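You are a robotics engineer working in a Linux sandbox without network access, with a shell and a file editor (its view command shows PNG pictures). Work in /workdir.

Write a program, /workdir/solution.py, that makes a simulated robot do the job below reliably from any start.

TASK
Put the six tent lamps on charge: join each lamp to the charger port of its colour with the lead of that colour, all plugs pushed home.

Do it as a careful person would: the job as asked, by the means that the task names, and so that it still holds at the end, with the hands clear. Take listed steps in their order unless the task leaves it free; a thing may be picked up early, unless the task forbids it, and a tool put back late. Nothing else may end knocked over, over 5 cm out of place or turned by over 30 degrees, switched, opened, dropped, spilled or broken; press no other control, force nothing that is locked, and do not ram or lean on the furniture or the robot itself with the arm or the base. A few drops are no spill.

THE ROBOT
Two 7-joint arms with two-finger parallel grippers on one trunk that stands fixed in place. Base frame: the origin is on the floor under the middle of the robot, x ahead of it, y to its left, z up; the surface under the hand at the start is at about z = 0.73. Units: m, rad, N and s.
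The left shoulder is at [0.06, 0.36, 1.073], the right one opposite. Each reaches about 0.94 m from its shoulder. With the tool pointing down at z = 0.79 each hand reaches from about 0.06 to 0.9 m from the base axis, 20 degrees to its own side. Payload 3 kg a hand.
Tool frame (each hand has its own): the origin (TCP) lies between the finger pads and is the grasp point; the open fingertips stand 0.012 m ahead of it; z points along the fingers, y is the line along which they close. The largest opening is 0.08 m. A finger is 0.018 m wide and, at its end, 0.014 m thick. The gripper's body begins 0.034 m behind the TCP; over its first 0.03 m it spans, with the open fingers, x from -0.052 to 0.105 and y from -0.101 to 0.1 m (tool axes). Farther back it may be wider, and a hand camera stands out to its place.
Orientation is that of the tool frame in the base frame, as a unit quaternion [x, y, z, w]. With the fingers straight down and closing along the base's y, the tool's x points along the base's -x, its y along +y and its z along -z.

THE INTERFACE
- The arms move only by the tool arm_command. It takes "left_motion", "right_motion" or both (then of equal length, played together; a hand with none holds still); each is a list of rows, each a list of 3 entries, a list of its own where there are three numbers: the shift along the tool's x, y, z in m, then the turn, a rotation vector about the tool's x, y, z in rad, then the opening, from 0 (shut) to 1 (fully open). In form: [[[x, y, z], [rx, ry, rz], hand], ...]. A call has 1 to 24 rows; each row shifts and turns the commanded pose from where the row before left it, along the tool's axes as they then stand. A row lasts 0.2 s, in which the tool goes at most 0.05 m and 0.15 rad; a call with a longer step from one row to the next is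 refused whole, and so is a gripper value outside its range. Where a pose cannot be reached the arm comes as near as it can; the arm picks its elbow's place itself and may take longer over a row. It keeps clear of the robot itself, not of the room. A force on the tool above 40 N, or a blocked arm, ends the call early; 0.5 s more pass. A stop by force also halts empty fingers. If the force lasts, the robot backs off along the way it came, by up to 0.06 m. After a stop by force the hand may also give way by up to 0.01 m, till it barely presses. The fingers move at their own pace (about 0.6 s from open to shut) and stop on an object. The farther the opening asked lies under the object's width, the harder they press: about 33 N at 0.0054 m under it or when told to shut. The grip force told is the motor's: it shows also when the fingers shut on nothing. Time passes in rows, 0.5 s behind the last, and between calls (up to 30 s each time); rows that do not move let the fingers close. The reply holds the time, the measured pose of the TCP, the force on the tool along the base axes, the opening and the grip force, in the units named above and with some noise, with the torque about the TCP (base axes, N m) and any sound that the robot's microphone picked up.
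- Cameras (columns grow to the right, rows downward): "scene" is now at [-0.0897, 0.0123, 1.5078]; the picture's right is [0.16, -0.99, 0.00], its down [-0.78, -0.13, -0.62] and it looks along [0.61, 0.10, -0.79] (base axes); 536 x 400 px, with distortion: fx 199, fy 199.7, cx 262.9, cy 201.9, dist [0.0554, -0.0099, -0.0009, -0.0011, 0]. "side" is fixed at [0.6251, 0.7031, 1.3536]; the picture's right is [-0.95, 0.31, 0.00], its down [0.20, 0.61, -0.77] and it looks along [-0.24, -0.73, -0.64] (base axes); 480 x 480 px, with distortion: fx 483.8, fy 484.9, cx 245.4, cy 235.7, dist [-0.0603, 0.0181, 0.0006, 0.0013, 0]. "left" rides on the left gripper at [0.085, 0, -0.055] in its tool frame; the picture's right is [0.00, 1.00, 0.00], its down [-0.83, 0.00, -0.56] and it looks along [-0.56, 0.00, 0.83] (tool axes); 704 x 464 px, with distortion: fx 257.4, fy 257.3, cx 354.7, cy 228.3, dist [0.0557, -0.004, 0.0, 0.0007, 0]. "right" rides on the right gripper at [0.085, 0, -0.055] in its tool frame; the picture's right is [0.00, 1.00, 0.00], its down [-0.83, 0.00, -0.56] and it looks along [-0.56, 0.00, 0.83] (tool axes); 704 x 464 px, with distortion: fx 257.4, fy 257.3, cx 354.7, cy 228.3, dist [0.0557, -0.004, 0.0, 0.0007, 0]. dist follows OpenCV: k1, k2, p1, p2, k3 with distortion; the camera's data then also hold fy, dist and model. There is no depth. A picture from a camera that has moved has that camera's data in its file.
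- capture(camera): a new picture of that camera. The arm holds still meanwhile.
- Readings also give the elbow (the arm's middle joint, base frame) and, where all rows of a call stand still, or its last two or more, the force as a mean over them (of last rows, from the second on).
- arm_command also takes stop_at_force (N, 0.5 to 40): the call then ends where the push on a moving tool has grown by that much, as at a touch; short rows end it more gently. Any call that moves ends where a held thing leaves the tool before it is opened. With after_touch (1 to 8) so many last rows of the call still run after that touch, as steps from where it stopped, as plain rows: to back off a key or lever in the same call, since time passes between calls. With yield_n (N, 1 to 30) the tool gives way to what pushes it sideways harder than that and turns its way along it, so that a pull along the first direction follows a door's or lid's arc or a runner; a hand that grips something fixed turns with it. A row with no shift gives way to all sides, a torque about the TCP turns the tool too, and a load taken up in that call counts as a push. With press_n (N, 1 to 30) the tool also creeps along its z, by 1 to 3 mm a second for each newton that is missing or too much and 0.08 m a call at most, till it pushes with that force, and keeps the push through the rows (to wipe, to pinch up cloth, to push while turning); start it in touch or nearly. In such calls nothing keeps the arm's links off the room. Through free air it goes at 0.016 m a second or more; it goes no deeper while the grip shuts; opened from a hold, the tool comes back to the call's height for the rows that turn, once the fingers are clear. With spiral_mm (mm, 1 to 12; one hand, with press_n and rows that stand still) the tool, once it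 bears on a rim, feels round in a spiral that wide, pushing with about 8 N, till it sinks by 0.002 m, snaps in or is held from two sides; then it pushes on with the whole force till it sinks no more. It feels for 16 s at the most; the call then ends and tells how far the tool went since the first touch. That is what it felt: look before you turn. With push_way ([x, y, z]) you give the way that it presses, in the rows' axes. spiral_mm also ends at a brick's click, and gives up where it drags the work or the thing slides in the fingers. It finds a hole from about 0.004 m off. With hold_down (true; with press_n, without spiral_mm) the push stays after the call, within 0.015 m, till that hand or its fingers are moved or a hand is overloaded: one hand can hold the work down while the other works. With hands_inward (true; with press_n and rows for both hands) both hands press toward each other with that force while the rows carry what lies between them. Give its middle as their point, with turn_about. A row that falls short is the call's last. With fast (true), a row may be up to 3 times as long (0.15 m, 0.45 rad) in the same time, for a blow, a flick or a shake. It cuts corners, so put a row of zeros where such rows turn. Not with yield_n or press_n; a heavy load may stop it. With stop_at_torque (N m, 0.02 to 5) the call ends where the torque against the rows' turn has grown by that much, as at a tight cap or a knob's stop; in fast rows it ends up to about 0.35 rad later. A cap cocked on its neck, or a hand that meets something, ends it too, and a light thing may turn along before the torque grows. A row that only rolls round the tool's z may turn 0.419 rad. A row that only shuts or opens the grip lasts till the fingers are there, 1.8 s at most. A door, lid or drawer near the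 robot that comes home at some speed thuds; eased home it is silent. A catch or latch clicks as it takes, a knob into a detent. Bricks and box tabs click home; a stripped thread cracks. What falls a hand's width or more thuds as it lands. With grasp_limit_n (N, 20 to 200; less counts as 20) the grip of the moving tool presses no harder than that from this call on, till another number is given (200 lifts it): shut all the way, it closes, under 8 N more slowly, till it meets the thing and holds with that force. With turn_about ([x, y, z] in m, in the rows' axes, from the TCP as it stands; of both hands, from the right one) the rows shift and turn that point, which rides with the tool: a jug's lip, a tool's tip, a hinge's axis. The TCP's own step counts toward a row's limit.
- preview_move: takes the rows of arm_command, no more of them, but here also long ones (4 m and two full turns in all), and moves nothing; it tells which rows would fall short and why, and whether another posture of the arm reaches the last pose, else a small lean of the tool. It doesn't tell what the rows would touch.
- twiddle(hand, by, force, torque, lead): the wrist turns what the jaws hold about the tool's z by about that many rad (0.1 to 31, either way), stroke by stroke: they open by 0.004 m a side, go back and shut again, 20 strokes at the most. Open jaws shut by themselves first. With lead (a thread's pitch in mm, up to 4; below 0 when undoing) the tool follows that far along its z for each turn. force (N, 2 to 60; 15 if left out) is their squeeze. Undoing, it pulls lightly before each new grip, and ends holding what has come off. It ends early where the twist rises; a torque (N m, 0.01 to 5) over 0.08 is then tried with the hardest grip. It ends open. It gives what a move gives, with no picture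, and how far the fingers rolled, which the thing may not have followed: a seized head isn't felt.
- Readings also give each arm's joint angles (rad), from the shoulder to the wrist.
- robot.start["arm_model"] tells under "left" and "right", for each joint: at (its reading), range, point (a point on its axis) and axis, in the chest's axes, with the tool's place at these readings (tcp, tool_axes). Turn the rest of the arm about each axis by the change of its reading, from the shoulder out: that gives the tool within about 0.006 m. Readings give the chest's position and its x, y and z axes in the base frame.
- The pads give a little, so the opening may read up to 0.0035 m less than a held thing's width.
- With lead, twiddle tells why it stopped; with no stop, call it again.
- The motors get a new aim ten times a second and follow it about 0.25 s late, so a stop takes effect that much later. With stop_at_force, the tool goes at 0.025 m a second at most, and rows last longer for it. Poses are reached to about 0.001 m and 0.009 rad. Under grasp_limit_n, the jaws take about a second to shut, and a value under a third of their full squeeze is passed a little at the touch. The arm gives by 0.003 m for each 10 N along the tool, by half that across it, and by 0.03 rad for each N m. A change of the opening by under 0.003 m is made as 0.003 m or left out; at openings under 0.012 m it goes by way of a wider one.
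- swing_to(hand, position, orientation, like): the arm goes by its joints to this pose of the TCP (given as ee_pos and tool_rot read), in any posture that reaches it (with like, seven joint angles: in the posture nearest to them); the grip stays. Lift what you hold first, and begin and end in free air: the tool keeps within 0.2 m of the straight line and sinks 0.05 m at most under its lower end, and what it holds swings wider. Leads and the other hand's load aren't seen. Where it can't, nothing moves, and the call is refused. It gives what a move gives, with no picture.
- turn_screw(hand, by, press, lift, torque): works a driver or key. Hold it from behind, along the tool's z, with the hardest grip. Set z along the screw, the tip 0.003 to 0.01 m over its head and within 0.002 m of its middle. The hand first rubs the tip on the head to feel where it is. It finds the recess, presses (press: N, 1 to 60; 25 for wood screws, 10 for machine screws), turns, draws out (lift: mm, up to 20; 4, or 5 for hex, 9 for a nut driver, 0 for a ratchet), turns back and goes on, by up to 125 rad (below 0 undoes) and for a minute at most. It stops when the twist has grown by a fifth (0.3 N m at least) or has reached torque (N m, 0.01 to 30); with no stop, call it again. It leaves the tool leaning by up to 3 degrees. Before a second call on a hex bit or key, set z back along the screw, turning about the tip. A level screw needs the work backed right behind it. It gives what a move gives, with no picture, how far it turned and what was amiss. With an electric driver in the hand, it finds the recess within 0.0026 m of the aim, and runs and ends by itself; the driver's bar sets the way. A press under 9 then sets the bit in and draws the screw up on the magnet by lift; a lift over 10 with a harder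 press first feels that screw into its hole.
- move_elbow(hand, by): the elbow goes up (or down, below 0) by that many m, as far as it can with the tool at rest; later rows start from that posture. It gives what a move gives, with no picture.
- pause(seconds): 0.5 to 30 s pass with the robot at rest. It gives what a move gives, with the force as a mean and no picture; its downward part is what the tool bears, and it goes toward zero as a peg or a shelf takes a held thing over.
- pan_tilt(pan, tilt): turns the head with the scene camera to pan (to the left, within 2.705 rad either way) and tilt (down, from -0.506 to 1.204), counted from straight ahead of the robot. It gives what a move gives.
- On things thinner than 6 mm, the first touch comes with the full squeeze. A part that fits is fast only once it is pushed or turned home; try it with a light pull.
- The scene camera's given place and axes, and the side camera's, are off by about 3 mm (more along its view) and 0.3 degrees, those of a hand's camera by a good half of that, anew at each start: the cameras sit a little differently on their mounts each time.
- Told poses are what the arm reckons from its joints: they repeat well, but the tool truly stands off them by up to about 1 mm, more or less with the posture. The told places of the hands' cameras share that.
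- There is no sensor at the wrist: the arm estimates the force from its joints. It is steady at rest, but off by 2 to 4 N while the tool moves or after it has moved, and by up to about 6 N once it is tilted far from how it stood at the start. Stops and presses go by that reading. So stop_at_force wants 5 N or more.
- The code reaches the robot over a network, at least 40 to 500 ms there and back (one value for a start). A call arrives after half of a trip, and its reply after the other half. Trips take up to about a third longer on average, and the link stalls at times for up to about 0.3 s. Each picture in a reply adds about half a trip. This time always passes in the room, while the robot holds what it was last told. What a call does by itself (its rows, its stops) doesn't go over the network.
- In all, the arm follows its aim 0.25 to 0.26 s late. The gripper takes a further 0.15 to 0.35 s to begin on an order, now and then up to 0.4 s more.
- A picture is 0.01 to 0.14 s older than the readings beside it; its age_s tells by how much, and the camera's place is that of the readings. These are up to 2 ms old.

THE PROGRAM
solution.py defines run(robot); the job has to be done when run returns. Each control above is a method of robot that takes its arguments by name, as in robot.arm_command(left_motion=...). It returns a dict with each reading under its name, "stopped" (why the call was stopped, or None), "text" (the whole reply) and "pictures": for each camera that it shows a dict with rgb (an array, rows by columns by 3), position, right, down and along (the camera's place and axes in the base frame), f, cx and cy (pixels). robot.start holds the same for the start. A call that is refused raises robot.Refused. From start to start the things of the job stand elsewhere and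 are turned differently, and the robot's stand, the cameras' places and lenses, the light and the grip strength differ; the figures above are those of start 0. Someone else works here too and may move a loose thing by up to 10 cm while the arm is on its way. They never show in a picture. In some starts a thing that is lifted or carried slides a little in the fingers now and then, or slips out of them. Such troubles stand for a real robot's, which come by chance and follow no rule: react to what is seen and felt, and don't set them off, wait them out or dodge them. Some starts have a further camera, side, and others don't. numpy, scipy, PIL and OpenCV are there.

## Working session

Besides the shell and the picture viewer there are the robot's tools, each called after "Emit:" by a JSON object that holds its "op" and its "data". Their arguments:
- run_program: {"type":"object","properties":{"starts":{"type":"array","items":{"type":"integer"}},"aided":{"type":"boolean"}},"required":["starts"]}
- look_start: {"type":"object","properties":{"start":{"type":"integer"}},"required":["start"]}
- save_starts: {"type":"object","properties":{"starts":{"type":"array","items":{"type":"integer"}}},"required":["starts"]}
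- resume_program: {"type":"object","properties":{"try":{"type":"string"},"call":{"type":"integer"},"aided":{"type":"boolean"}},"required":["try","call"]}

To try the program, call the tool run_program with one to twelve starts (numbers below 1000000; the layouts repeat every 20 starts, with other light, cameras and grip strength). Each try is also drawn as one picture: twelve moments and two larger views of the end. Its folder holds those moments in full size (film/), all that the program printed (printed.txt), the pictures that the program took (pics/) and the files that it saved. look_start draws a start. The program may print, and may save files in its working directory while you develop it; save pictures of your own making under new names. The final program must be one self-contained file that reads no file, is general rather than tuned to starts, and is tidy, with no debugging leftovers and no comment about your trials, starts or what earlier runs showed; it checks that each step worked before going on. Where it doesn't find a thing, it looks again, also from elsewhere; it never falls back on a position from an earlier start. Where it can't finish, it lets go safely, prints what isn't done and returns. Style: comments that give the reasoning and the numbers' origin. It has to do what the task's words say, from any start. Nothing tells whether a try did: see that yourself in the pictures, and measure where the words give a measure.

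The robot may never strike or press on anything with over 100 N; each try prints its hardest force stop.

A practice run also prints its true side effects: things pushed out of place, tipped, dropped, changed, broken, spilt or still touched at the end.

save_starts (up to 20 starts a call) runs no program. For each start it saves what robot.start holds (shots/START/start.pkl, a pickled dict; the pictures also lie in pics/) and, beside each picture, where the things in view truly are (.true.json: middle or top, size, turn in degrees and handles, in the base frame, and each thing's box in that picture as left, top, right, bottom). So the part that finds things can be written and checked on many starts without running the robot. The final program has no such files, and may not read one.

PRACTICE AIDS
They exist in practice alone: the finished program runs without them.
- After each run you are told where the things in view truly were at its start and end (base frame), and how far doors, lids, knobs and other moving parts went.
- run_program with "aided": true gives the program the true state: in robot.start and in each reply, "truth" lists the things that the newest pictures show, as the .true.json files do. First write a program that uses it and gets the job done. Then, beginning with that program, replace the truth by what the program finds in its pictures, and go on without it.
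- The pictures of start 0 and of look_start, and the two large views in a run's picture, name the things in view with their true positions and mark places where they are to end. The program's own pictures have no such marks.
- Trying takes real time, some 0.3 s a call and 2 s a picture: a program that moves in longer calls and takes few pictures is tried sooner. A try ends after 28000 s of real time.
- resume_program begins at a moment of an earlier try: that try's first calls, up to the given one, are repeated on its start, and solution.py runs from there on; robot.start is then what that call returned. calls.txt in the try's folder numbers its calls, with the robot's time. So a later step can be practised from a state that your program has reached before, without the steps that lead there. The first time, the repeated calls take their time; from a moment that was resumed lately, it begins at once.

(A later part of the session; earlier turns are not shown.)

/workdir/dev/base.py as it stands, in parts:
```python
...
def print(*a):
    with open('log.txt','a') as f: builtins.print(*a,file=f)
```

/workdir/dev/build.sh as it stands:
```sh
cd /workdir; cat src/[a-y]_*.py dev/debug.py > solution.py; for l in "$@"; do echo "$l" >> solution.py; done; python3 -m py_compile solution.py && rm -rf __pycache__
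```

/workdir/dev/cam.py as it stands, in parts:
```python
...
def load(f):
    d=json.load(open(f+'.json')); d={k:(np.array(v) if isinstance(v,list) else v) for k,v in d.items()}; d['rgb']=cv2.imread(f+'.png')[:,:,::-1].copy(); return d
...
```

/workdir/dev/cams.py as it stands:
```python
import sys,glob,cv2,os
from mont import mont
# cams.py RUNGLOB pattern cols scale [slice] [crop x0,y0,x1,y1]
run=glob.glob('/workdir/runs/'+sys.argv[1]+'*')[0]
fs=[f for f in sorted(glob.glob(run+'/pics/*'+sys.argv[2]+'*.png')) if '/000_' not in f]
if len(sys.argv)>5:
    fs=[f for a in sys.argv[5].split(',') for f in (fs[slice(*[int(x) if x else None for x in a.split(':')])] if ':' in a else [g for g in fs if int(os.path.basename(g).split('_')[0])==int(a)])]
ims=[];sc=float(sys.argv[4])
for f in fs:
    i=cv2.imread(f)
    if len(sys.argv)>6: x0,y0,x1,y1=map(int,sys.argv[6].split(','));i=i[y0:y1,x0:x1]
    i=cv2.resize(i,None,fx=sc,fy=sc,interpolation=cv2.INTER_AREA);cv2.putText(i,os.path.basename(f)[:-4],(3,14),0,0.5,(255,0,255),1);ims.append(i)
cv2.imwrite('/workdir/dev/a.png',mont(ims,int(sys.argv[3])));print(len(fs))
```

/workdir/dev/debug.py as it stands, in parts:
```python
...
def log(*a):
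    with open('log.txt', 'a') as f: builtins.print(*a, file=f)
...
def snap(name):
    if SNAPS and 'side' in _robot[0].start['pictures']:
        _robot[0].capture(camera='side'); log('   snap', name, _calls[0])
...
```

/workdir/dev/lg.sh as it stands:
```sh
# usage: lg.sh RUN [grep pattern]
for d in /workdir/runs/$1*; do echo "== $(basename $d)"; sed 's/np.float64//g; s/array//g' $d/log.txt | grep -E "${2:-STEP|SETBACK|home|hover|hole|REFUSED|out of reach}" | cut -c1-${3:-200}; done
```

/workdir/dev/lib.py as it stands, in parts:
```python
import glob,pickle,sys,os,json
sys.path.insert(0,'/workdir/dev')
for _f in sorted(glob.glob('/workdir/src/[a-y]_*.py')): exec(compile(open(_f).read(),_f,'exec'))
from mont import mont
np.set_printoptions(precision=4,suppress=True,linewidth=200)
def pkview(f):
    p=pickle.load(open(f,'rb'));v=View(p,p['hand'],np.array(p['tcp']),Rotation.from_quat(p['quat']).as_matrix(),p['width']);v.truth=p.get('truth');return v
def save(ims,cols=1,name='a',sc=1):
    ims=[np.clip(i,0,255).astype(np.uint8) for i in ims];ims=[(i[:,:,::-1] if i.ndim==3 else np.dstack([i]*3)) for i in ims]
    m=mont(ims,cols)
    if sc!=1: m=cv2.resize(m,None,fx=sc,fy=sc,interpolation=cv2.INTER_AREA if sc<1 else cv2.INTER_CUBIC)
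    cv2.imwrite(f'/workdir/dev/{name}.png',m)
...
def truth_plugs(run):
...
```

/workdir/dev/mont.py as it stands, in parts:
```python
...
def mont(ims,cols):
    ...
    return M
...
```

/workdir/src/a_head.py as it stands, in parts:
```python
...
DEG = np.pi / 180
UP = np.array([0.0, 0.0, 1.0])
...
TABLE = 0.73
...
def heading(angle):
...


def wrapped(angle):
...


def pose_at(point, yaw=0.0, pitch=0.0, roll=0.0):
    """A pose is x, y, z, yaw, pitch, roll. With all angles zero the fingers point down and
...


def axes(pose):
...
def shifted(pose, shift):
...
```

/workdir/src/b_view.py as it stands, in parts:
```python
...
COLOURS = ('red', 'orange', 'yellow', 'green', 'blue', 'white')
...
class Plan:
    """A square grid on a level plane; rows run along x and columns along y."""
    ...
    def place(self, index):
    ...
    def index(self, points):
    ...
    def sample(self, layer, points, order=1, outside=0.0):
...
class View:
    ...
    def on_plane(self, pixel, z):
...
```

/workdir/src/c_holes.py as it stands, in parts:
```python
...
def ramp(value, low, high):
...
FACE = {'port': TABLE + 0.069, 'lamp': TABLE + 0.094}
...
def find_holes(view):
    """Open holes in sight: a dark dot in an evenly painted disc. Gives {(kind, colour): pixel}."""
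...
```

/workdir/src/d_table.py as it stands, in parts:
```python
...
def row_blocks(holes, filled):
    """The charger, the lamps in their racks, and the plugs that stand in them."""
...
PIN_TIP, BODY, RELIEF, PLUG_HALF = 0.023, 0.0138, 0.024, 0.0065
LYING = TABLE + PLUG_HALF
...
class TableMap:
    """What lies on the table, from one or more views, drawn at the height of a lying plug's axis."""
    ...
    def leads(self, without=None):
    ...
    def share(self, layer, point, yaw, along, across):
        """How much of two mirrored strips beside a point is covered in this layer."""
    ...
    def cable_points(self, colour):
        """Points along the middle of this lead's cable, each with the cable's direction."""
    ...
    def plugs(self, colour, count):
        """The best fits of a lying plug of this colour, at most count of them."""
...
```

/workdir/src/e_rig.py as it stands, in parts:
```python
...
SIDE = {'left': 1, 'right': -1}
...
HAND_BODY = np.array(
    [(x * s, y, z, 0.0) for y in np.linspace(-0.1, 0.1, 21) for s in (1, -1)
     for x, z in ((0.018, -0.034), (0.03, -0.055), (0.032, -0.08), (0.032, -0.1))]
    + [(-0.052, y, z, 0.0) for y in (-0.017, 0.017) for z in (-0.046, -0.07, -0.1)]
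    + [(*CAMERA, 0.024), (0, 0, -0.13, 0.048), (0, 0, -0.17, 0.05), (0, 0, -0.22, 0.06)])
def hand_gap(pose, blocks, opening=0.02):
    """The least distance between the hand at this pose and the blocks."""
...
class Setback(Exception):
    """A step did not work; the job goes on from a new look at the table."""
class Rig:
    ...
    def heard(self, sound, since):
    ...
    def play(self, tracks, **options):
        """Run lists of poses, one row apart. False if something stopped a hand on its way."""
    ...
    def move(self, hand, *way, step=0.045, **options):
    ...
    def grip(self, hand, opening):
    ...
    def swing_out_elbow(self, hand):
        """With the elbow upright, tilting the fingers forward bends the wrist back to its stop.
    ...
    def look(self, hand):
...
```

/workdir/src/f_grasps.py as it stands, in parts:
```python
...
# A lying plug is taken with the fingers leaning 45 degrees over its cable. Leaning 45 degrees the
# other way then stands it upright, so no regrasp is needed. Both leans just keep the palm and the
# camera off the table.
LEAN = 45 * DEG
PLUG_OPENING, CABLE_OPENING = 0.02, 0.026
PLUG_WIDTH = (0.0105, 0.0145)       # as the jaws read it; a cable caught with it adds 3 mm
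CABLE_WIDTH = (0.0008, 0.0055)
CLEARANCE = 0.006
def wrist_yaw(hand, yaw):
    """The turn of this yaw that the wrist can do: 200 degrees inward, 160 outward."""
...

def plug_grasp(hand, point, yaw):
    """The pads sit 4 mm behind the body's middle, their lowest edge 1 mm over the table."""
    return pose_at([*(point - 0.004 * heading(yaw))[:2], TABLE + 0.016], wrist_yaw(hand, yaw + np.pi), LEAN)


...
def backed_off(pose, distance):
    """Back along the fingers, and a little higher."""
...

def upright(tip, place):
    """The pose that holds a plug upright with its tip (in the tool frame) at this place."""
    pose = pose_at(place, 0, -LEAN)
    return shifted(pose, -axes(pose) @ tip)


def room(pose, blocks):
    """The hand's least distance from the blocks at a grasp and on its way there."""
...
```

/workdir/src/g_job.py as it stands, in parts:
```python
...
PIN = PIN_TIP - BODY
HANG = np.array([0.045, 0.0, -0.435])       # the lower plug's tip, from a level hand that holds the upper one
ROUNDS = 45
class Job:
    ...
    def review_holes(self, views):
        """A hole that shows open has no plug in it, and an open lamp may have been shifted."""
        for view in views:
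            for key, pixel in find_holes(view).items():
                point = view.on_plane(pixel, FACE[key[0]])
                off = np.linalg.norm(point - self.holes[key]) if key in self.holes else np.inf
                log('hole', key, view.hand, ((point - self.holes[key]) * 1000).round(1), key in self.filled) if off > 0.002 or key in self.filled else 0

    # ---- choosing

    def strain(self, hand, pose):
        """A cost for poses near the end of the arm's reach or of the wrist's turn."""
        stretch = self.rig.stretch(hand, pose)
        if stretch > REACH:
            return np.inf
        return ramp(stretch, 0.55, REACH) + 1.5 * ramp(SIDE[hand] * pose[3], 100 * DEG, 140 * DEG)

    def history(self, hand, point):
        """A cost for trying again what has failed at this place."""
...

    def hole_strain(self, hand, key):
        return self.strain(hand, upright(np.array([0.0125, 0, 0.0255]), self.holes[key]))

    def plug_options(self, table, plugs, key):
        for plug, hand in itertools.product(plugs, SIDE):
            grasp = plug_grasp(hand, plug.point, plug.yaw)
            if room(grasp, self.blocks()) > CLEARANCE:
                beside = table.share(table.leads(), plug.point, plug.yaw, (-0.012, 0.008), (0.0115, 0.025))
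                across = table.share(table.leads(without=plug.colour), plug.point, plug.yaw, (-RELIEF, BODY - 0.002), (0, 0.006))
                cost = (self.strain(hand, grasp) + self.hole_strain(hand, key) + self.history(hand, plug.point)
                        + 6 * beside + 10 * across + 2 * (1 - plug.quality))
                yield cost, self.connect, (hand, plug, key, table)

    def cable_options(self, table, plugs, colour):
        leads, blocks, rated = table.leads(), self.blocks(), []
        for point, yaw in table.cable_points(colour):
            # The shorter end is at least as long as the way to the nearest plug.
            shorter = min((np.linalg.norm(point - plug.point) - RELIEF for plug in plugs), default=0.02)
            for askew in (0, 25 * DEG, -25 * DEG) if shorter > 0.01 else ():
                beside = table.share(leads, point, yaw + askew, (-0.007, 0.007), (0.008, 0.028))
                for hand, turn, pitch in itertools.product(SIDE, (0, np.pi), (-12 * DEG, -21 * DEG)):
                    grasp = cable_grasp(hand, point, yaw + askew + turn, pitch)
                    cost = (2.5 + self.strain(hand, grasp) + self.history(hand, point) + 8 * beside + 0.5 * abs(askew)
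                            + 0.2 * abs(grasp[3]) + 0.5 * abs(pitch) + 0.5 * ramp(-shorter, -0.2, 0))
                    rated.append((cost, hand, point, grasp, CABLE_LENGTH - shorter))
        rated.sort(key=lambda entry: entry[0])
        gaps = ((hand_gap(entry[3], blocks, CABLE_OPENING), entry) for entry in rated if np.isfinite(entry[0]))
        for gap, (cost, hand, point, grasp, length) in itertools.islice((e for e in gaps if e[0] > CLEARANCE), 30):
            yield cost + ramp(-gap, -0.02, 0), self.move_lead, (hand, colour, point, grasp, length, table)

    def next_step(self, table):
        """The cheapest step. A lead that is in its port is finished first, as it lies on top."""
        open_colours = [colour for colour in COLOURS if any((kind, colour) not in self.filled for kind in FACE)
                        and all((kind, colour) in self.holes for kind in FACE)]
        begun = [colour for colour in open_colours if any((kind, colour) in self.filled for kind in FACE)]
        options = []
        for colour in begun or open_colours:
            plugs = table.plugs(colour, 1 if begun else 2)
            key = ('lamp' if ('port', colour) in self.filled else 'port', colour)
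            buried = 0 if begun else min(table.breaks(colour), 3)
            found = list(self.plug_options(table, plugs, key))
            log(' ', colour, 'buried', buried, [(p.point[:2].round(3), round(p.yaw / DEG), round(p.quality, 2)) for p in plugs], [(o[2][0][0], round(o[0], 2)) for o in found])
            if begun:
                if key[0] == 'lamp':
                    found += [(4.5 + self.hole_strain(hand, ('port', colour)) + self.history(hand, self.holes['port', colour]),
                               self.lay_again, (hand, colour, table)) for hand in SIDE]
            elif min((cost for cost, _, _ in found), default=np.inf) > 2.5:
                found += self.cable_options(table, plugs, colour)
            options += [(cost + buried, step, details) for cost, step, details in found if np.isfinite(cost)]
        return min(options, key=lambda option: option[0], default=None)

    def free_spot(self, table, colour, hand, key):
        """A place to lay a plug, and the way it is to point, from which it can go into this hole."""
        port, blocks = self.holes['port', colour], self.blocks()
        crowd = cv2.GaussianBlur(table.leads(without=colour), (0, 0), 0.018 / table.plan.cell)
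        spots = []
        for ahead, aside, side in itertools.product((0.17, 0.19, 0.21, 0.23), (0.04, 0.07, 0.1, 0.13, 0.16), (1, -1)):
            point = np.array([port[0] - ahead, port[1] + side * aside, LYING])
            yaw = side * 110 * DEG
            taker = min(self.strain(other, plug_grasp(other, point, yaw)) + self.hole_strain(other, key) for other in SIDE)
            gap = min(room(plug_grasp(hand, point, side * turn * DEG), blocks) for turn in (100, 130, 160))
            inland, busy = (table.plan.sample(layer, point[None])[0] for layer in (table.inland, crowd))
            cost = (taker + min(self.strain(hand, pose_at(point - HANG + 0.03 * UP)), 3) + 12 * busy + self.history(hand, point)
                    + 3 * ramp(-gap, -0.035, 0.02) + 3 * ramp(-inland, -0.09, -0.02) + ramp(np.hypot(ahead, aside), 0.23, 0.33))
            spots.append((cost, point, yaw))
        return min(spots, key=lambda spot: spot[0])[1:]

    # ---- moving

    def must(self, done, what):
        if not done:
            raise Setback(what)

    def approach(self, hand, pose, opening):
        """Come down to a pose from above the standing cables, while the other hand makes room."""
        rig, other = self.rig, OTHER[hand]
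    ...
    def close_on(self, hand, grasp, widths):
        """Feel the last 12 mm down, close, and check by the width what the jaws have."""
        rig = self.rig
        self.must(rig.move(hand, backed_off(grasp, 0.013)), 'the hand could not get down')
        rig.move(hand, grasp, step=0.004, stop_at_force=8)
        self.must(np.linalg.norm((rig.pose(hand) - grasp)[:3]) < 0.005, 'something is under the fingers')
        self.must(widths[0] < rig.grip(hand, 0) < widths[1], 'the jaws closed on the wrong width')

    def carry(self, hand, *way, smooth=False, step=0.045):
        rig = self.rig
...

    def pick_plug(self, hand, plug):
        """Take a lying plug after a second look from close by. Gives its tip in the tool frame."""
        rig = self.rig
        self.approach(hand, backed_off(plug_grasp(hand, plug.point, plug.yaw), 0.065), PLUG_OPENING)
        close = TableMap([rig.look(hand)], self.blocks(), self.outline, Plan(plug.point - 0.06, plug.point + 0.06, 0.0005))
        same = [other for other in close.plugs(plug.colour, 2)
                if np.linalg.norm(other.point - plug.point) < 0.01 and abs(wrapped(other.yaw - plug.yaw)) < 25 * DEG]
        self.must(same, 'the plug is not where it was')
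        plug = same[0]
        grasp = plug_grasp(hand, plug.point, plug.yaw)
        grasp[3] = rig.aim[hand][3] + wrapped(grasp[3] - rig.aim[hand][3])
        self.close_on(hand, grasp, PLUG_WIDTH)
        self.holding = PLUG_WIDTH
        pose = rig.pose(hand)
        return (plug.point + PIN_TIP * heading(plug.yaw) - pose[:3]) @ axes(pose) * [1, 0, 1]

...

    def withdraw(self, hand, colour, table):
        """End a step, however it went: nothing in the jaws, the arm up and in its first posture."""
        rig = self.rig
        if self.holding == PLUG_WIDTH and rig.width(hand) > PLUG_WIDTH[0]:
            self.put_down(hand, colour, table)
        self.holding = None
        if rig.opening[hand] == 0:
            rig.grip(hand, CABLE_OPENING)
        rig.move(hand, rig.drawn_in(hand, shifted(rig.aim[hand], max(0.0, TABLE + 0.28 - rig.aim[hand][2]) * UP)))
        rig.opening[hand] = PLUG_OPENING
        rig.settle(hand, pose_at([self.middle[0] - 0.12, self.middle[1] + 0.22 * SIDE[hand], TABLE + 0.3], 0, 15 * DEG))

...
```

View /workdir/dev/a.png

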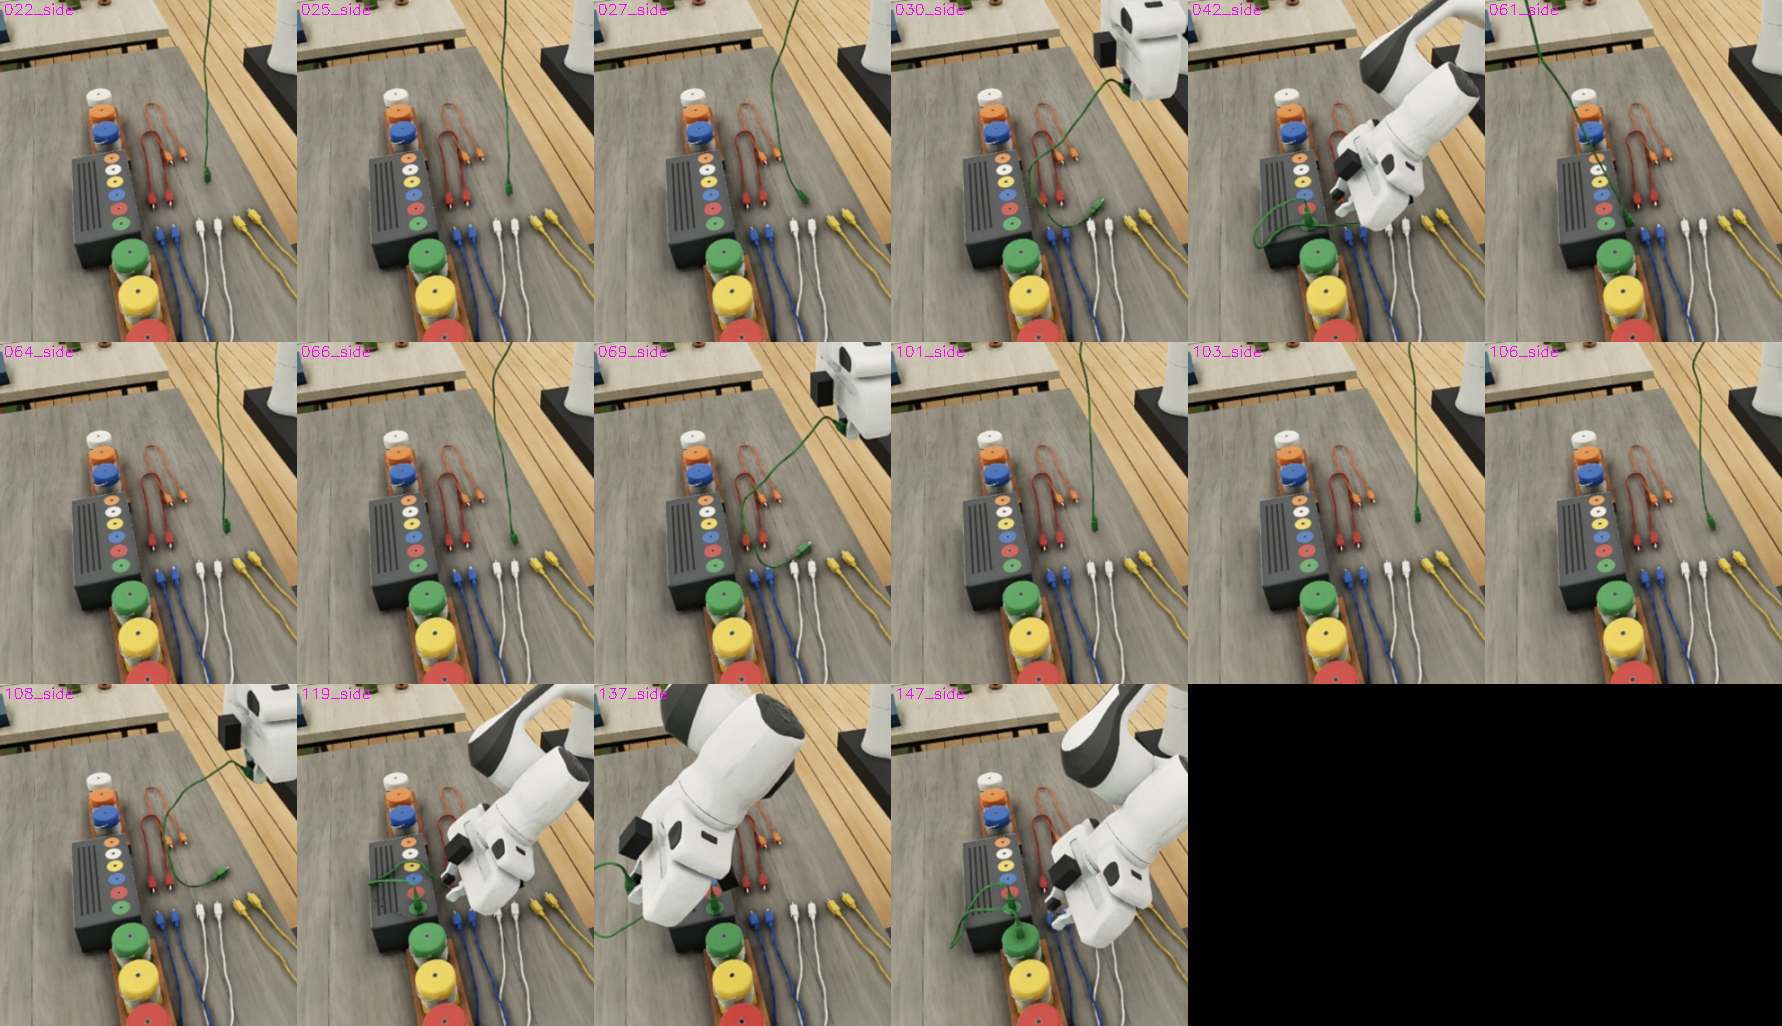

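```bash
cd /workdir; sed 's/np.float64//g; s/array//g' runs/013_start0/log.txt | grep -E '#(15|29|30|32|33|42|43|44|45|46|47|59|60|63|91|92) ' | cut -c1-260; cd dev;  python3 cams.py 013 left 3 0.85 35,72,112,134,140,13
```

```text
   #15 t=22/41 l [0.3850 0.0927 0.8464 | -95 45 -0] e[ 0.4 -0.1  0.4] F[-0.6, 1.8, -1.4] w0.0124 q[ 0.5  0.4  0.4  2.2 -0.7  1.3 -0.3]  
   #29 t=46/115 l [0.6265 0.1826 0.8396 | -0 -45 -0] e[-0.3 -0.   1.4] F[0.1, 0.8, 2.6] w0.0124 q[-1.5 -1.2  2.   2.1  2.3  0.4 -1.1]  
   #30 t=47/120 l [0.6263 0.1832 0.8288 | -0 -45 -0] e[-0.5  0.6  0.6] F[0.0, 0.5, 3.2] w0.0124 q[-1.5 -1.2  2.   2.1  2.3  0.4 -1.1] {'stop_at_force': 8} 
   #32 t=52/135 l [0.6260 0.1839 0.8187 | 0 -47 0] e[-0.2  0.1 -1.1] F[0.7, 0.9, 2.8] w0.0244 q[-1.5 -1.3  2.   2.1  2.4  0.4 -1.1]  
   #33 t=53/137 l [0.5767 0.1839 0.8384 | 0 -47 0] e[ 0.5  0.1 -1.4] F[-0.4, 1.2, 0.8] w0.0244 q[-1.4 -1.2  2.   2.3  2.5  0.4 -1.2]  
   #42 t=71/155 l [0.5769 0.1831 0.8470 | 0 -45 -0] e[0.1 0.5 0. ] F[-1.0, 0.9, 2.2] w0.0244 q[-1.4 -1.2  2.   2.3  2.4  0.4 -1.1]  
   #43 t=72/156 l [0.6196 0.1828 0.8281 | 0 -45 -0] e[ 0.2  0.2 -0.1] F[-0.5, 0.1, 1.8] w0.0244 q[-1.5 -1.2  2.   2.2  2.4  0.4 -1.1]  
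   #44 t=74/159 l [0.6266 0.1832 0.8165 | 0 -45 -0] e[-0.2  0.6 -0.5] F[-1.0, 0.6, 3.6] w0.0244 q[-1.5 -1.3  2.   2.1  2.4  0.4 -1.1] {'stop_at_force': 8} 
   #45 t=75/162 l [0.6264 0.1838 0.8166 | 0 -45 -0] e[-0.4  1.2 -0.4] F[-1.5, 2.5, 3.0] w0.0124 q[-1.5 -1.3  2.   2.1  2.4  0.4 -1.1]  
   #46 t=76/166 l [0.6265 0.1820 0.8372 | 0 -45 -0] e[-0.3 -0.6  0.2] F[-1.0, 1.3, 0.0] w0.0124 q[-1.5 -1.2  2.   2.1  2.3  0.4 -1.1]  ['heard: pop']
   #47 t=78/170 l [0.6263 0.1824 0.9367 | 0 -45 -0] e[-0.5 -0.2 -0.3] F[0.3, 1.0, 1.2] w0.0124 q[-1.4 -1.   1.9  2.2  2.   0.3 -1. ]  
   #59 t=98/235 l [0.6266 0.1829 0.8390 | 0 -45 0] e[-0.2  0.3  0.8] F[-0.9, 1.6, 3.4] w0.0124 q[-1.4 -1.4  1.9  2.2  2.3  0.5 -0.9]  
   #60 t=99/239 l [0.6268 0.1835 0.8286 | 0 -45 0] e[0.  0.9 0.4] F[-0.4, 1.4, 3.6] w0.0124 q[-1.4 -1.4  2.   2.2  2.3  0.5 -0.9] {'stop_at_force': 8} 
   #63 t=115/304 l [0.6259 0.1837 0.8772 | 0 -47 -0] e[ 0.6 -0.2 -1.4] F[-0.2, 1.5, 1.2] w0.0124 q[-1.4 -1.4  1.9  2.2  2.2  0.5 -0.9]  
   #91 t=168/410 l [0.6239 0.1827 0.8388 | -0 -45 -0] e[-0.6  0.1  0.5] F[0.3, 1.0, 2.5] w0.0124 q[-1.5 -1.2  2.   2.1  2.3  0.4 -1.2]  
   #92 t=169/413 l [0.6240 0.1831 0.8291 | -0 -45 -0] e[-0.5  0.5  0.8] F[-0.5, 1.0, 2.9] w0.0124 q[-1.5 -1.2  2.   2.1  2.4  0.4 -1.2] {'stop_at_force': 8} 
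6
```

View /workdir/dev/a.png

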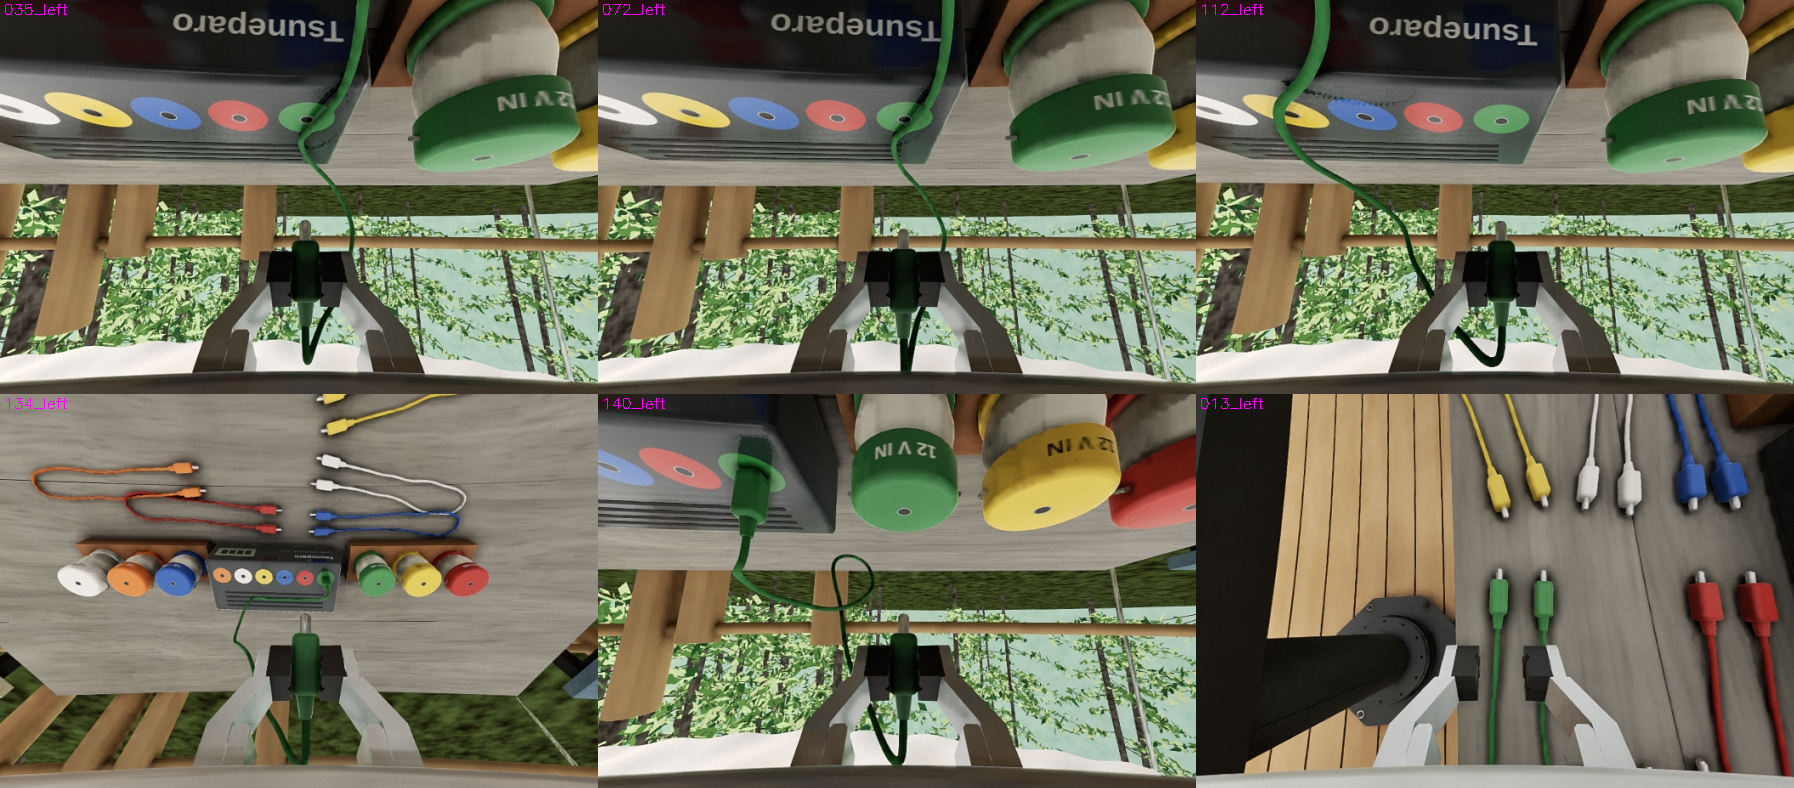

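```bash
cd /workdir; ls runs/010_start0/pics/*.png | xargs -n1 basename | tr '\n' ' '; cd dev; python3 - <<'E'
import pickle,cv2
from mont import mont
ims=[]
for n in (26,29,33,77,80,84):
    v=pickle.load(open(f'/workdir/runs/010_start0/v{n:04d}.pkl','rb'));ims.append(cv2.resize(v['rgb'][:,:,::-1],None,fx=.8,fy=.8,interpolation=cv2.INTER_AREA))
cv2.imwrite('a.png',mont(ims,3))
E
```

```text
000_left.png 000_right.png 000_scene.png 000_side.png 002_left.png 003_right.png 006_left.png 007_right.png 009_left.png 010_right.png 013_right.png 019_right.png 020_side.png 022_side.png 023_scene.png 025_side.png 027_side.png 030_right.png 031_side.png 033_right.png 038_right.png 039_side.png 042_left.png 043_right.png 045_left.png 052_side.png 054_side.png 056_left.png 058_side.png 060_left.png 065_left.png 066_side.png 069_left.png 070_right.png 071_side.png 073_left.png 080_left.png 081_side.png 083_side.png 084_scene.png 086_side.png 088_side.png 091_left.png 092_side.png 094_left.png 099_left.png 100_side.png 103_left.png 104_right.png 106_left.png 112_side.png 115_side.png 117_left.png 118_side.png 120_left.png 125_left.png 126_side.png 128_left.png 129_right.png 130_side.png 
```

View /workdir/dev/a.png

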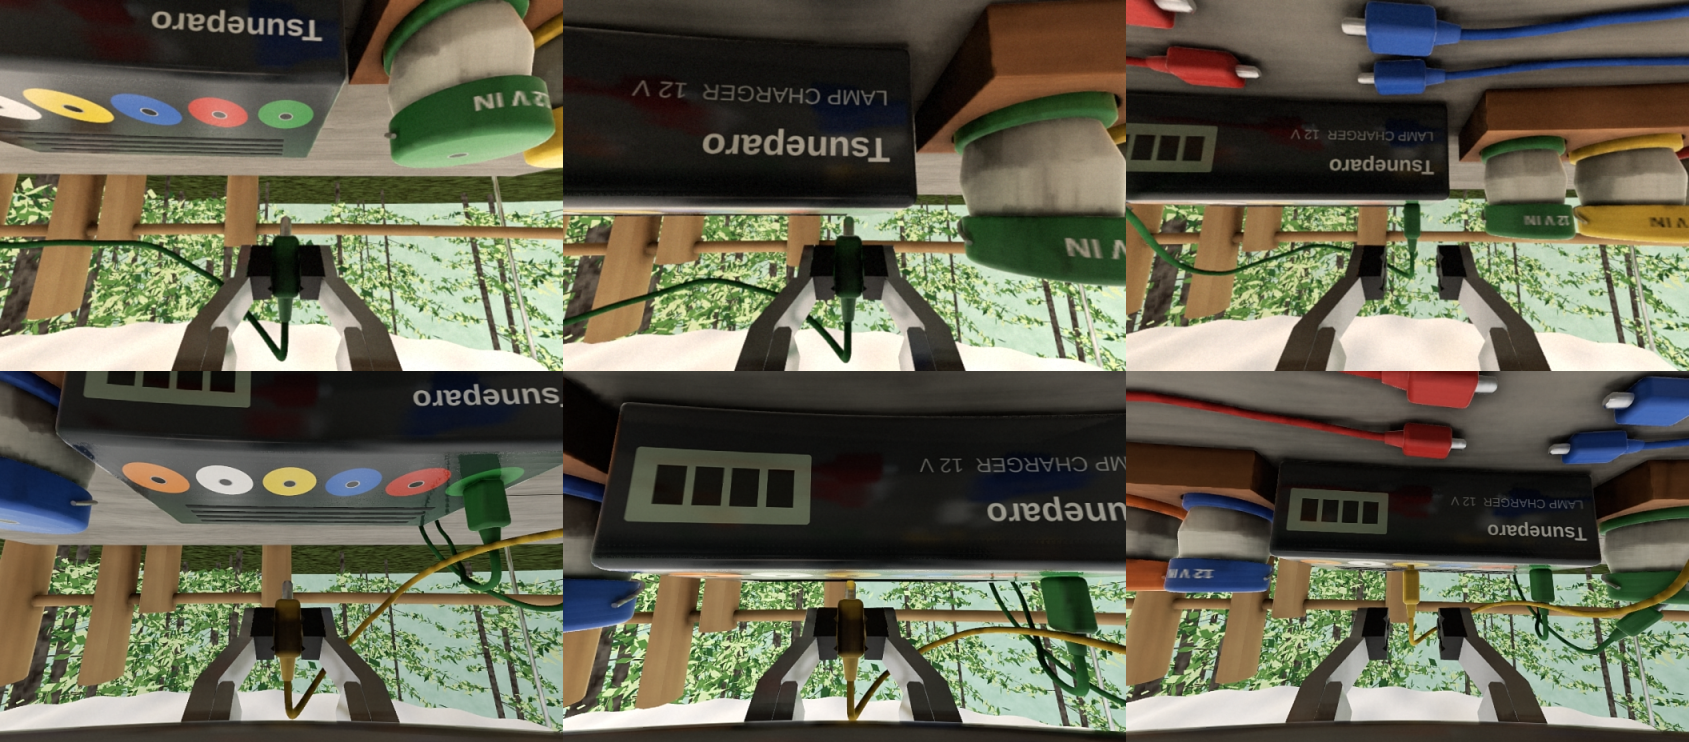

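```bash
cd /workdir/dev; cat > t9.py <<'E'
from lib import *
holes={('port',c):np.array([0.6,y,.799]) for c,y in zip(COLOURS,np.arange(-2.5,3)*.036)}
holes.update({('lamp',c):np.array([0.6,y,.824]) for c,y in zip(COLOURS,(-.312,-.24,-.168,.168,.24,.312))})
for name,fl,y in (('empty,mid',(),0),('full,mid',holes,0),('empty,side',(),0.2),('full,side',holes,0.2)):
  B=row_blocks(holes,fl)
  for lean in (45,35,28):
    o=[]
    for th in (0,30,60,90,110,130,150,180):
        for a in np.arange(0.04,0.3,0.005):
            g=plug_grasp('left',np.array([0.6-a,y,LYING]),th*DEG);g[4]=lean*DEG
            if room(g,B)>CLEARANCE: break
        o.append(f'{a:.3f}')
    print(name,lean,*o)
for lean in (45,35,28):
  B=row_blocks(holes,holes);B0=row_blocks(holes,[k for k in holes if k!=('port','yellow')])
  a=lean*DEG;tip=0.027*np.array([np.cos(a),0,np.sin(a)])+0.0095*np.array([-np.sin(a),0,np.cos(a)])
  p=pose_at(holes['port','yellow']-PIN*UP,0,a-90*DEG);p=shifted(p,-axes(p)@tip)
  pts=p[:3]+HAND_BODY[:,:3]@axes(p).T
  print(lean,tip,'gap',[round(hand_gap(p,[b],0.024),4) for b in B0 if hand_gap(p,[b],0.024)<0.02],'table',(pts[:,2]-HAND_BODY[:,3]).min()-TABLE)
E
python3 t9.py
```

```text
empty,mid 45 0.045 0.075 0.115 0.140 0.165 0.175 0.170 0.165
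empty,mid 35 0.045 0.080 0.120 0.140 0.155 0.165 0.155 0.140
empty,mid 28 0.045 0.085 0.120 0.140 0.155 0.160 0.145 0.120
full,mid 45 0.055 0.075 0.115 0.140 0.165 0.175 0.170 0.185
full,mid 35 0.070 0.080 0.120 0.140 0.155 0.165 0.155 0.140
full,mid 28 0.085 0.085 0.120 0.140 0.155 0.160 0.145 0.125
empty,side 45 0.070 0.075 0.115 0.145 0.165 0.190 0.185 0.190
empty,side 35 0.090 0.085 0.120 0.140 0.160 0.170 0.165 0.155
empty,side 28 0.105 0.100 0.120 0.140 0.160 0.160 0.155 0.135
full,side 45 0.070 0.075 0.115 0.145 0.165 0.190 0.185 0.215
full,side 35 0.090 0.085 0.120 0.140 0.160 0.170 0.165 0.155
full,side 28 0.105 0.100 0.120 0.140 0.160 0.160 0.155 0.135
45 [0.0124 0.     0.0258] gap [np.float64(0.004), np.float64(-0.001), np.float64(-0.001)] table 0.04158679656440367
35 [0.0167 0.     0.0233] gap [np.float64(0.0045), np.float64(-0.001), np.float64(-0.001)] table 0.024718780234743276
28 [0.0194 0.     0.0211] gap [np.float64(0.0049), np.float64(-0.001), np.float64(-0.001)] table 0.01357039056021525
```

```bash
cd /workdir && python3 - <<'E'
s=open('src/f_grasps.py').read()
s=s.replace('''# other way then stands it upright, so no regrasp is needed. Both leans just keep the palm and the
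# camera off the table.
LEAN = 45 * DEG''','''# other way then stands it upright, so no regrasp is needed. More lean would put the palm on the
# table. Less lean needs less room behind the plug, but lowers the camera at the hole.
LEANS = (45 * DEG, 35 * DEG)''')
s=s.replace("def plug_grasp(hand, point, yaw):","def plug_grasp(hand, point, yaw, lean):").replace("wrist_yaw(hand, yaw + np.pi), LEAN)","wrist_yaw(hand, yaw + np.pi), lean)")
s=s.replace('''def upright(tip, place):
    """The pose that holds a plug upright with its tip (in the tool frame) at this place."""
    pose = pose_at(place, 0, -LEAN)
    return shifted(pose, -axes(pose) @ tip)
''','''def hold_of(plug, pose):
    """How a lying plug sits in a hand that has closed on it: the jaws centre it between them."""
    return Record(tip=(plug.point + PIN_TIP * heading(plug.yaw) - pose[:3]) @ axes(pose) * [1, 0, 1], lean=pose[4])


def upright(hold, place):
    """The pose that holds a plug upright with its tip at this place."""
    pose = pose_at(place, 0, hold.lean - 90 * DEG)
    return shifted(pose, -axes(pose) @ hold.tip)
''')
open('src/f_grasps.py','w').write(s)

s=open('src/g_job.py').read()
def sub(a,b,new):
    global s
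    i=s.index(a);j=s.index(b,i);s=s[:i]+new+s[j:]
s=s.replace("HANG = np.array([0.045, 0.0, -0.435])","HANG = np.array([0.05, 0.0, -0.455])")
sub("            for key, pixel in find_holes(view).items():\n                point = view.on_plane","    # ---- choosing",'''            for key, pixel in find_holes(view).items():
                point = view.on_plane(pixel, FACE[key[0]])
                off = np.linalg.norm(point - self.holes[key]) if key in self.holes else np.inf
                log('hole', key, view.hand, ((point - self.holes[key]) * 1000).round(1), key in self.filled) if off > 0.002 or key in self.filled else 0

''')
sub("    def hole_strain","    def cable_options",'''    def hole_strain(self, hand, key):
        return self.strain(hand, pose_at(self.holes[key] + 0.018 * UP, 0, -45 * DEG))

    def plug_options(self, table, plugs, key):
        for plug, hand in itertools.product(plugs, SIDE):
            beside = table.share(table.leads(), plug.point, plug.yaw, (-0.012, 0.008), (0.0115, 0.025))
            across = table.share(table.leads(without=plug.colour), plug.point, plug.yaw, (-RELIEF, BODY - 0.002), (0, 0.006))
            for lean in LEANS:
                grasp = plug_grasp(hand, plug.point, plug.yaw, lean)
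                gap = room(grasp, self.blocks())
                if gap > CLEARANCE:
                    cost = (self.strain(hand, grasp) + self.hole_strain(hand, key) + self.history(hand, plug.point)
                            + 6 * beside + 10 * across + 2 * (1 - plug.quality) + LEANS[0] - lean + 0.5 * ramp(-gap, -0.025, 0))
                    partner = next((other.point for other in plugs if other is not plug), plug.point)
                    yield cost, self.connect, (hand, plug, lean, partner, key, table)

''')
sub("            if begun:\n                if key[0]","        return min(options",'''            if begun:
                if key[0] == 'lamp':
                    partner = plugs[0].point if plugs else self.holes['port', colour]
                    found += [(4.5 + self.hole_strain(hand, ('port', colour)) + self.history(hand, self.holes['port', colour]),
                               self.lay_again, (hand, colour, partner, table)) for hand in SIDE]
            elif min((cost for cost, _, _ in found), default=np.inf) > 2.5:
                found += self.cable_options(table, plugs, colour)
            laying = {hand: 0 if begun else self.free_spot(table, colour, hand).cost for hand in {details[0] for _, _, details in found}}
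            options += [(cost + buried + laying[details[0]], step, details) for cost, step, details in found if np.isfinite(cost)]
''')
sub("    def free_spot","    # ---- moving",'''    def free_spot(self, table, colour, hand):
        """A place for this hand to lay a plug, from which either hand can take it to its lamp.

        It lies well to one side of the port: from straight in front, the cable would loop over the
        hand and hang across its own hole."""
        port, blocks = self.holes['port', colour], self.blocks()
        crowd = cv2.GaussianBlur(table.leads(without=colour), (0, 0), 0.018 / table.plan.cell)
        spots = []
        for ahead, aside in itertools.product((0.19, 0.21, 0.23), (0.13, 0.155, 0.18, -0.13, -0.155, -0.18)):
            point, yaw = np.array([port[0] - ahead, port[1] + aside, LYING]), np.arctan2(aside, -ahead)
            taker = min(self.strain(other, plug_grasp(other, point, yaw, LEANS[0])) + self.hole_strain(other, ('lamp', colour))
                        for other in SIDE)
            gap = room(plug_grasp(hand, point, yaw, LEANS[1]), blocks)
            inland, busy = (table.plan.sample(layer, point[None])[0] for layer in (table.inland, crowd))
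            cost = (min(taker, 5) + min(self.strain(hand, pose_at(point - HANG + 0.03 * UP)), 3) + 10 * busy + self.history(hand, point)
                    + ramp(-gap, -0.045, 0) + 2 * ramp(-inland, -0.08, -0.02) + 3 * abs(abs(aside) - 0.16))
            spots.append(Record(cost=cost, point=point, yaw=yaw, side=np.sign(aside)))
        return min(spots, key=lambda spot: spot.cost)

''')
sub("    def pick_plug","    def withdraw",'''    def pick_plug(self, hand, plug, lean):
        """Take a lying plug after a second look from close by."""
        rig = self.rig
        self.approach(hand, backed_off(plug_grasp(hand, plug.point, plug.yaw, lean), 0.065), PLUG_OPENING)
        close = TableMap([rig.look(hand)], self.blocks(), self.outline, Plan(plug.point - 0.06, plug.point + 0.06, 0.0005))
        same = [other for other in close.plugs(plug.colour, 2)
                if np.linalg.norm(other.point - plug.point) < 0.01 and abs(wrapped(other.yaw - plug.yaw)) < 25 * DEG]
        self.must(same, 'the plug is not where it was')
        plug = same[0]
        grasp = plug_grasp(hand, plug.point, plug.yaw, lean)
        grasp[3] = rig.aim[hand][3] + wrapped(grasp[3] - rig.aim[hand][3])
        self.close_on(hand, grasp, PLUG_WIDTH)
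        return hold_of(plug, rig.pose(hand))

    def lay_and_plug(self, hand, colour, hold, partner, table):
        """Lift the held plug till the whole lead hangs free, lay the other one on a clear spot, and plug in."""
        rig, port = self.rig, self.holes['port', colour]
        spot = self.free_spot(table, colour, hand)
        log('spot', spot.point, round(spot.yaw / DEG), round(spot.cost, 2))
        touch = pose_at([*spot.point[:2], TABLE] - HANG)
        self.carry(hand, shifted(rig.aim[hand], 0.1 * UP))
        # Straight up from the other plug, so as not to rake the other leads, but not over the table's edge.
        self.carry(hand, pose_at([max(partner[0] - HANG[0], touch[0] - 0.02), partner[1], touch[2] + 0.03]), smooth=True)
        self.carry(hand, shifted(touch, 0.03 * UP), smooth=True)
        snap('over')
        self.carry(hand, shifted(touch, -0.01 * UP), step=0.004)
        self.carry(hand, shifted(touch, (port - spot.point) * [0.5, 0.4, 0] - 0.15 * UP), step=0.02)
        snap('laid')
        rig.swing_out_elbow(hand)
        self.carry(hand, upright(hold, port + [-0.02, 0.05 * spot.side, 0.075]), step=0.03)
        self.press_home(hand, ('port', colour), hold, [0, 0.1 * spot.side, 0])

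    def lead_round_back(self, hand, colour, hold):
        """Take the second plug over the row, so that the slack falls behind it, clear of the open holes."""
        rig = self.rig
        port, lamp, start = self.holes['port', colour], self.holes['lamp', colour], rig.aim[hand]
        self.carry(hand, shifted(start, 0.1 * UP),
                   pose_at([port[0] - 0.12, (start[1] + port[1]) / 2, TABLE + 0.34]))
        rig.swing_out_elbow(hand)
        between = 0.6 * port + 0.4 * lamp
        self.carry(hand, upright(hold, between + 0.29 * UP), upright(hold, between + [0.11, 0, 0.24]),
                   upright(hold, lamp + [0.1, 0, 0.11]), upright(hold, lamp + 0.09 * UP), step=0.03)
        self.press_home(hand, ('lamp', colour), hold, [0.1, 0, 0.03])

    def press_home(self, hand, key, hold, detour):
        """Stand the held plug in its hole and push till it snaps."""
        rig, hole = self.rig, self.holes[key]
        hover = upright(hold, hole + 0.055 * UP)
        for again in range(3):
            # A cable across the hole would be caught under the plug; the detour drags it away.
            self.carry(hand, *([shifted(hover, 0.03 * UP), shifted(hover, detour)] if again else []), hover, step=0.03)
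            view = rig.look(hand)
            seen = find_holes(view)
            log('hover', key, ((view.on_plane(seen[key], FACE[key[0]]) - self.holes[key]) * 1000).round(1) if key in seen else 'NOT SEEN')
            if key in seen:
                break
        self.carry(hand, upright(hold, hole + 0.012 * UP), step=0.02)
        since = len(rig.sounds)
        rig.move(hand, upright(hold, hole + 0.002 * UP), step=0.004, stop_at_force=8)
        for force in (24, 30):
            rig.play({hand: [rig.aim[hand]] * 3}, press_n=force, spiral_mm=5, push_way=(-UP @ axes(rig.aim[hand])).tolist())
            pose = rig.aim[hand] = rig.pose(hand)
            depth = (hole - pose[:3] - axes(pose) @ hold.tip)[2]
            log('home', key, ((pose[:3] + axes(pose) @ hold.tip - hole) * 1000).round(1), 'tip', (hold.tip * 1000).round(1), rig.heard('snap', since))
            if rig.heard('snap', since) and depth > PIN - (0.004 if key in seen else 0.002):
                break
        else:
            rig.move(hand, shifted(pose, 0.06 * UP), step=0.01)
            raise Setback('the plug did not snap home')
        self.filled[key] = Record(hold=hold, pose=pose)
        self.holding = None
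        rig.grip(hand, 0.024)
        rig.move(hand, shifted(pose, [-0.05, 0, 0.02]))
        rig.look(hand)

    def put_down(self, hand, colour, table):
        rig = self.rig
        spot = self.free_spot(table, colour, hand)
        pose = shifted(plug_grasp(hand, spot.point, spot.yaw, self.hold.lean), 0.003 * UP)
        rig.move(hand, shifted(rig.aim[hand], max(0, TABLE + 0.23 - rig.aim[hand][2]) * UP),
                 shifted(pose, 0.2 * UP), shifted(pose, 0.015 * UP))
        rig.move(hand, pose, step=0.004, stop_at_force=8)

    # ---- steps

    def connect(self, hand, plug, lean, partner, key, table):
        self.at = plug.point
        self.hold = self.pick_plug(hand, plug, lean)
        if key[0] == 'port':
            self.lay_and_plug(hand, plug.colour, self.hold, partner, table)
        else:
            self.lead_round_back(hand, plug.colour, self.hold)

    def lay_again(self, hand, colour, partner, table):
        """The free plug is out of reach: pull the other one out of its port and lay the lead anew."""
        rig, key = self.rig, ('port', colour)
        self.at, self.hold, grasp = self.holes[key], self.filled[key].hold, self.filled[key].pose
        self.approach(hand, pose_at(grasp[:3] + [-0.12, 0, 0.2]), 0.024)
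        rig.swing_out_elbow(hand)
        self.must(rig.move(hand, shifted(grasp, [-0.05, 0, 0.03])), 'the hand could not get there')
        self.close_on(hand, grasp, PLUG_WIDTH)
        del self.filled[key]
        self.carry(hand, shifted(grasp, 0.02 * UP), step=0.005)
        self.lay_and_plug(hand, colour, self.hold, partner, table)

    def move_lead(self, hand, colour, point, grasp, length, table):
        """No plug can be taken where it lies: lift the lead by its cable and lay it out in the open."""
        rig = self.rig
        self.at = point
        spot = self.free_spot(table, colour, hand).point
        self.approach(hand, shifted(grasp, 0.07 * UP), CABLE_OPENING)
        close = TableMap([rig.look(hand)], self.blocks(), self.outline, Plan(point - 0.04, point + 0.04, 0.0005))
        shift = min((other - point for other, _ in close.cable_points(colour)), key=np.linalg.norm, default=UP)
        self.must(np.linalg.norm(shift) < 0.008, 'the cable is not where it was')
        self.close_on(hand, shifted(grasp, shift), CABLE_WIDTH)
        touch = pose_at([*spot[:2], TABLE + length + 0.05], grasp[3])
        self.carry(hand, shifted(rig.aim[hand], 0.12 * UP))
        self.carry(hand, shifted(touch, 0.04 * UP), smooth=True)
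        snap('over')
        self.carry(hand, shifted(touch, -0.02 * UP), step=0.006)
        self.carry(hand, shifted(touch, [0, 0.7 * length * SIDE[hand], -length - 0.02]), step=0.025)
        snap('laid')

''')
s=s.replace("'the jaws closed on the wrong width')\n","'the jaws closed on the wrong width')\n        self.holding = widths\n")
open('src/g_job.py','w').write(s)
E
bash dev/build.sh "SNAPS = False" "ROUNDS = 20"
```

```text
(no output)
```

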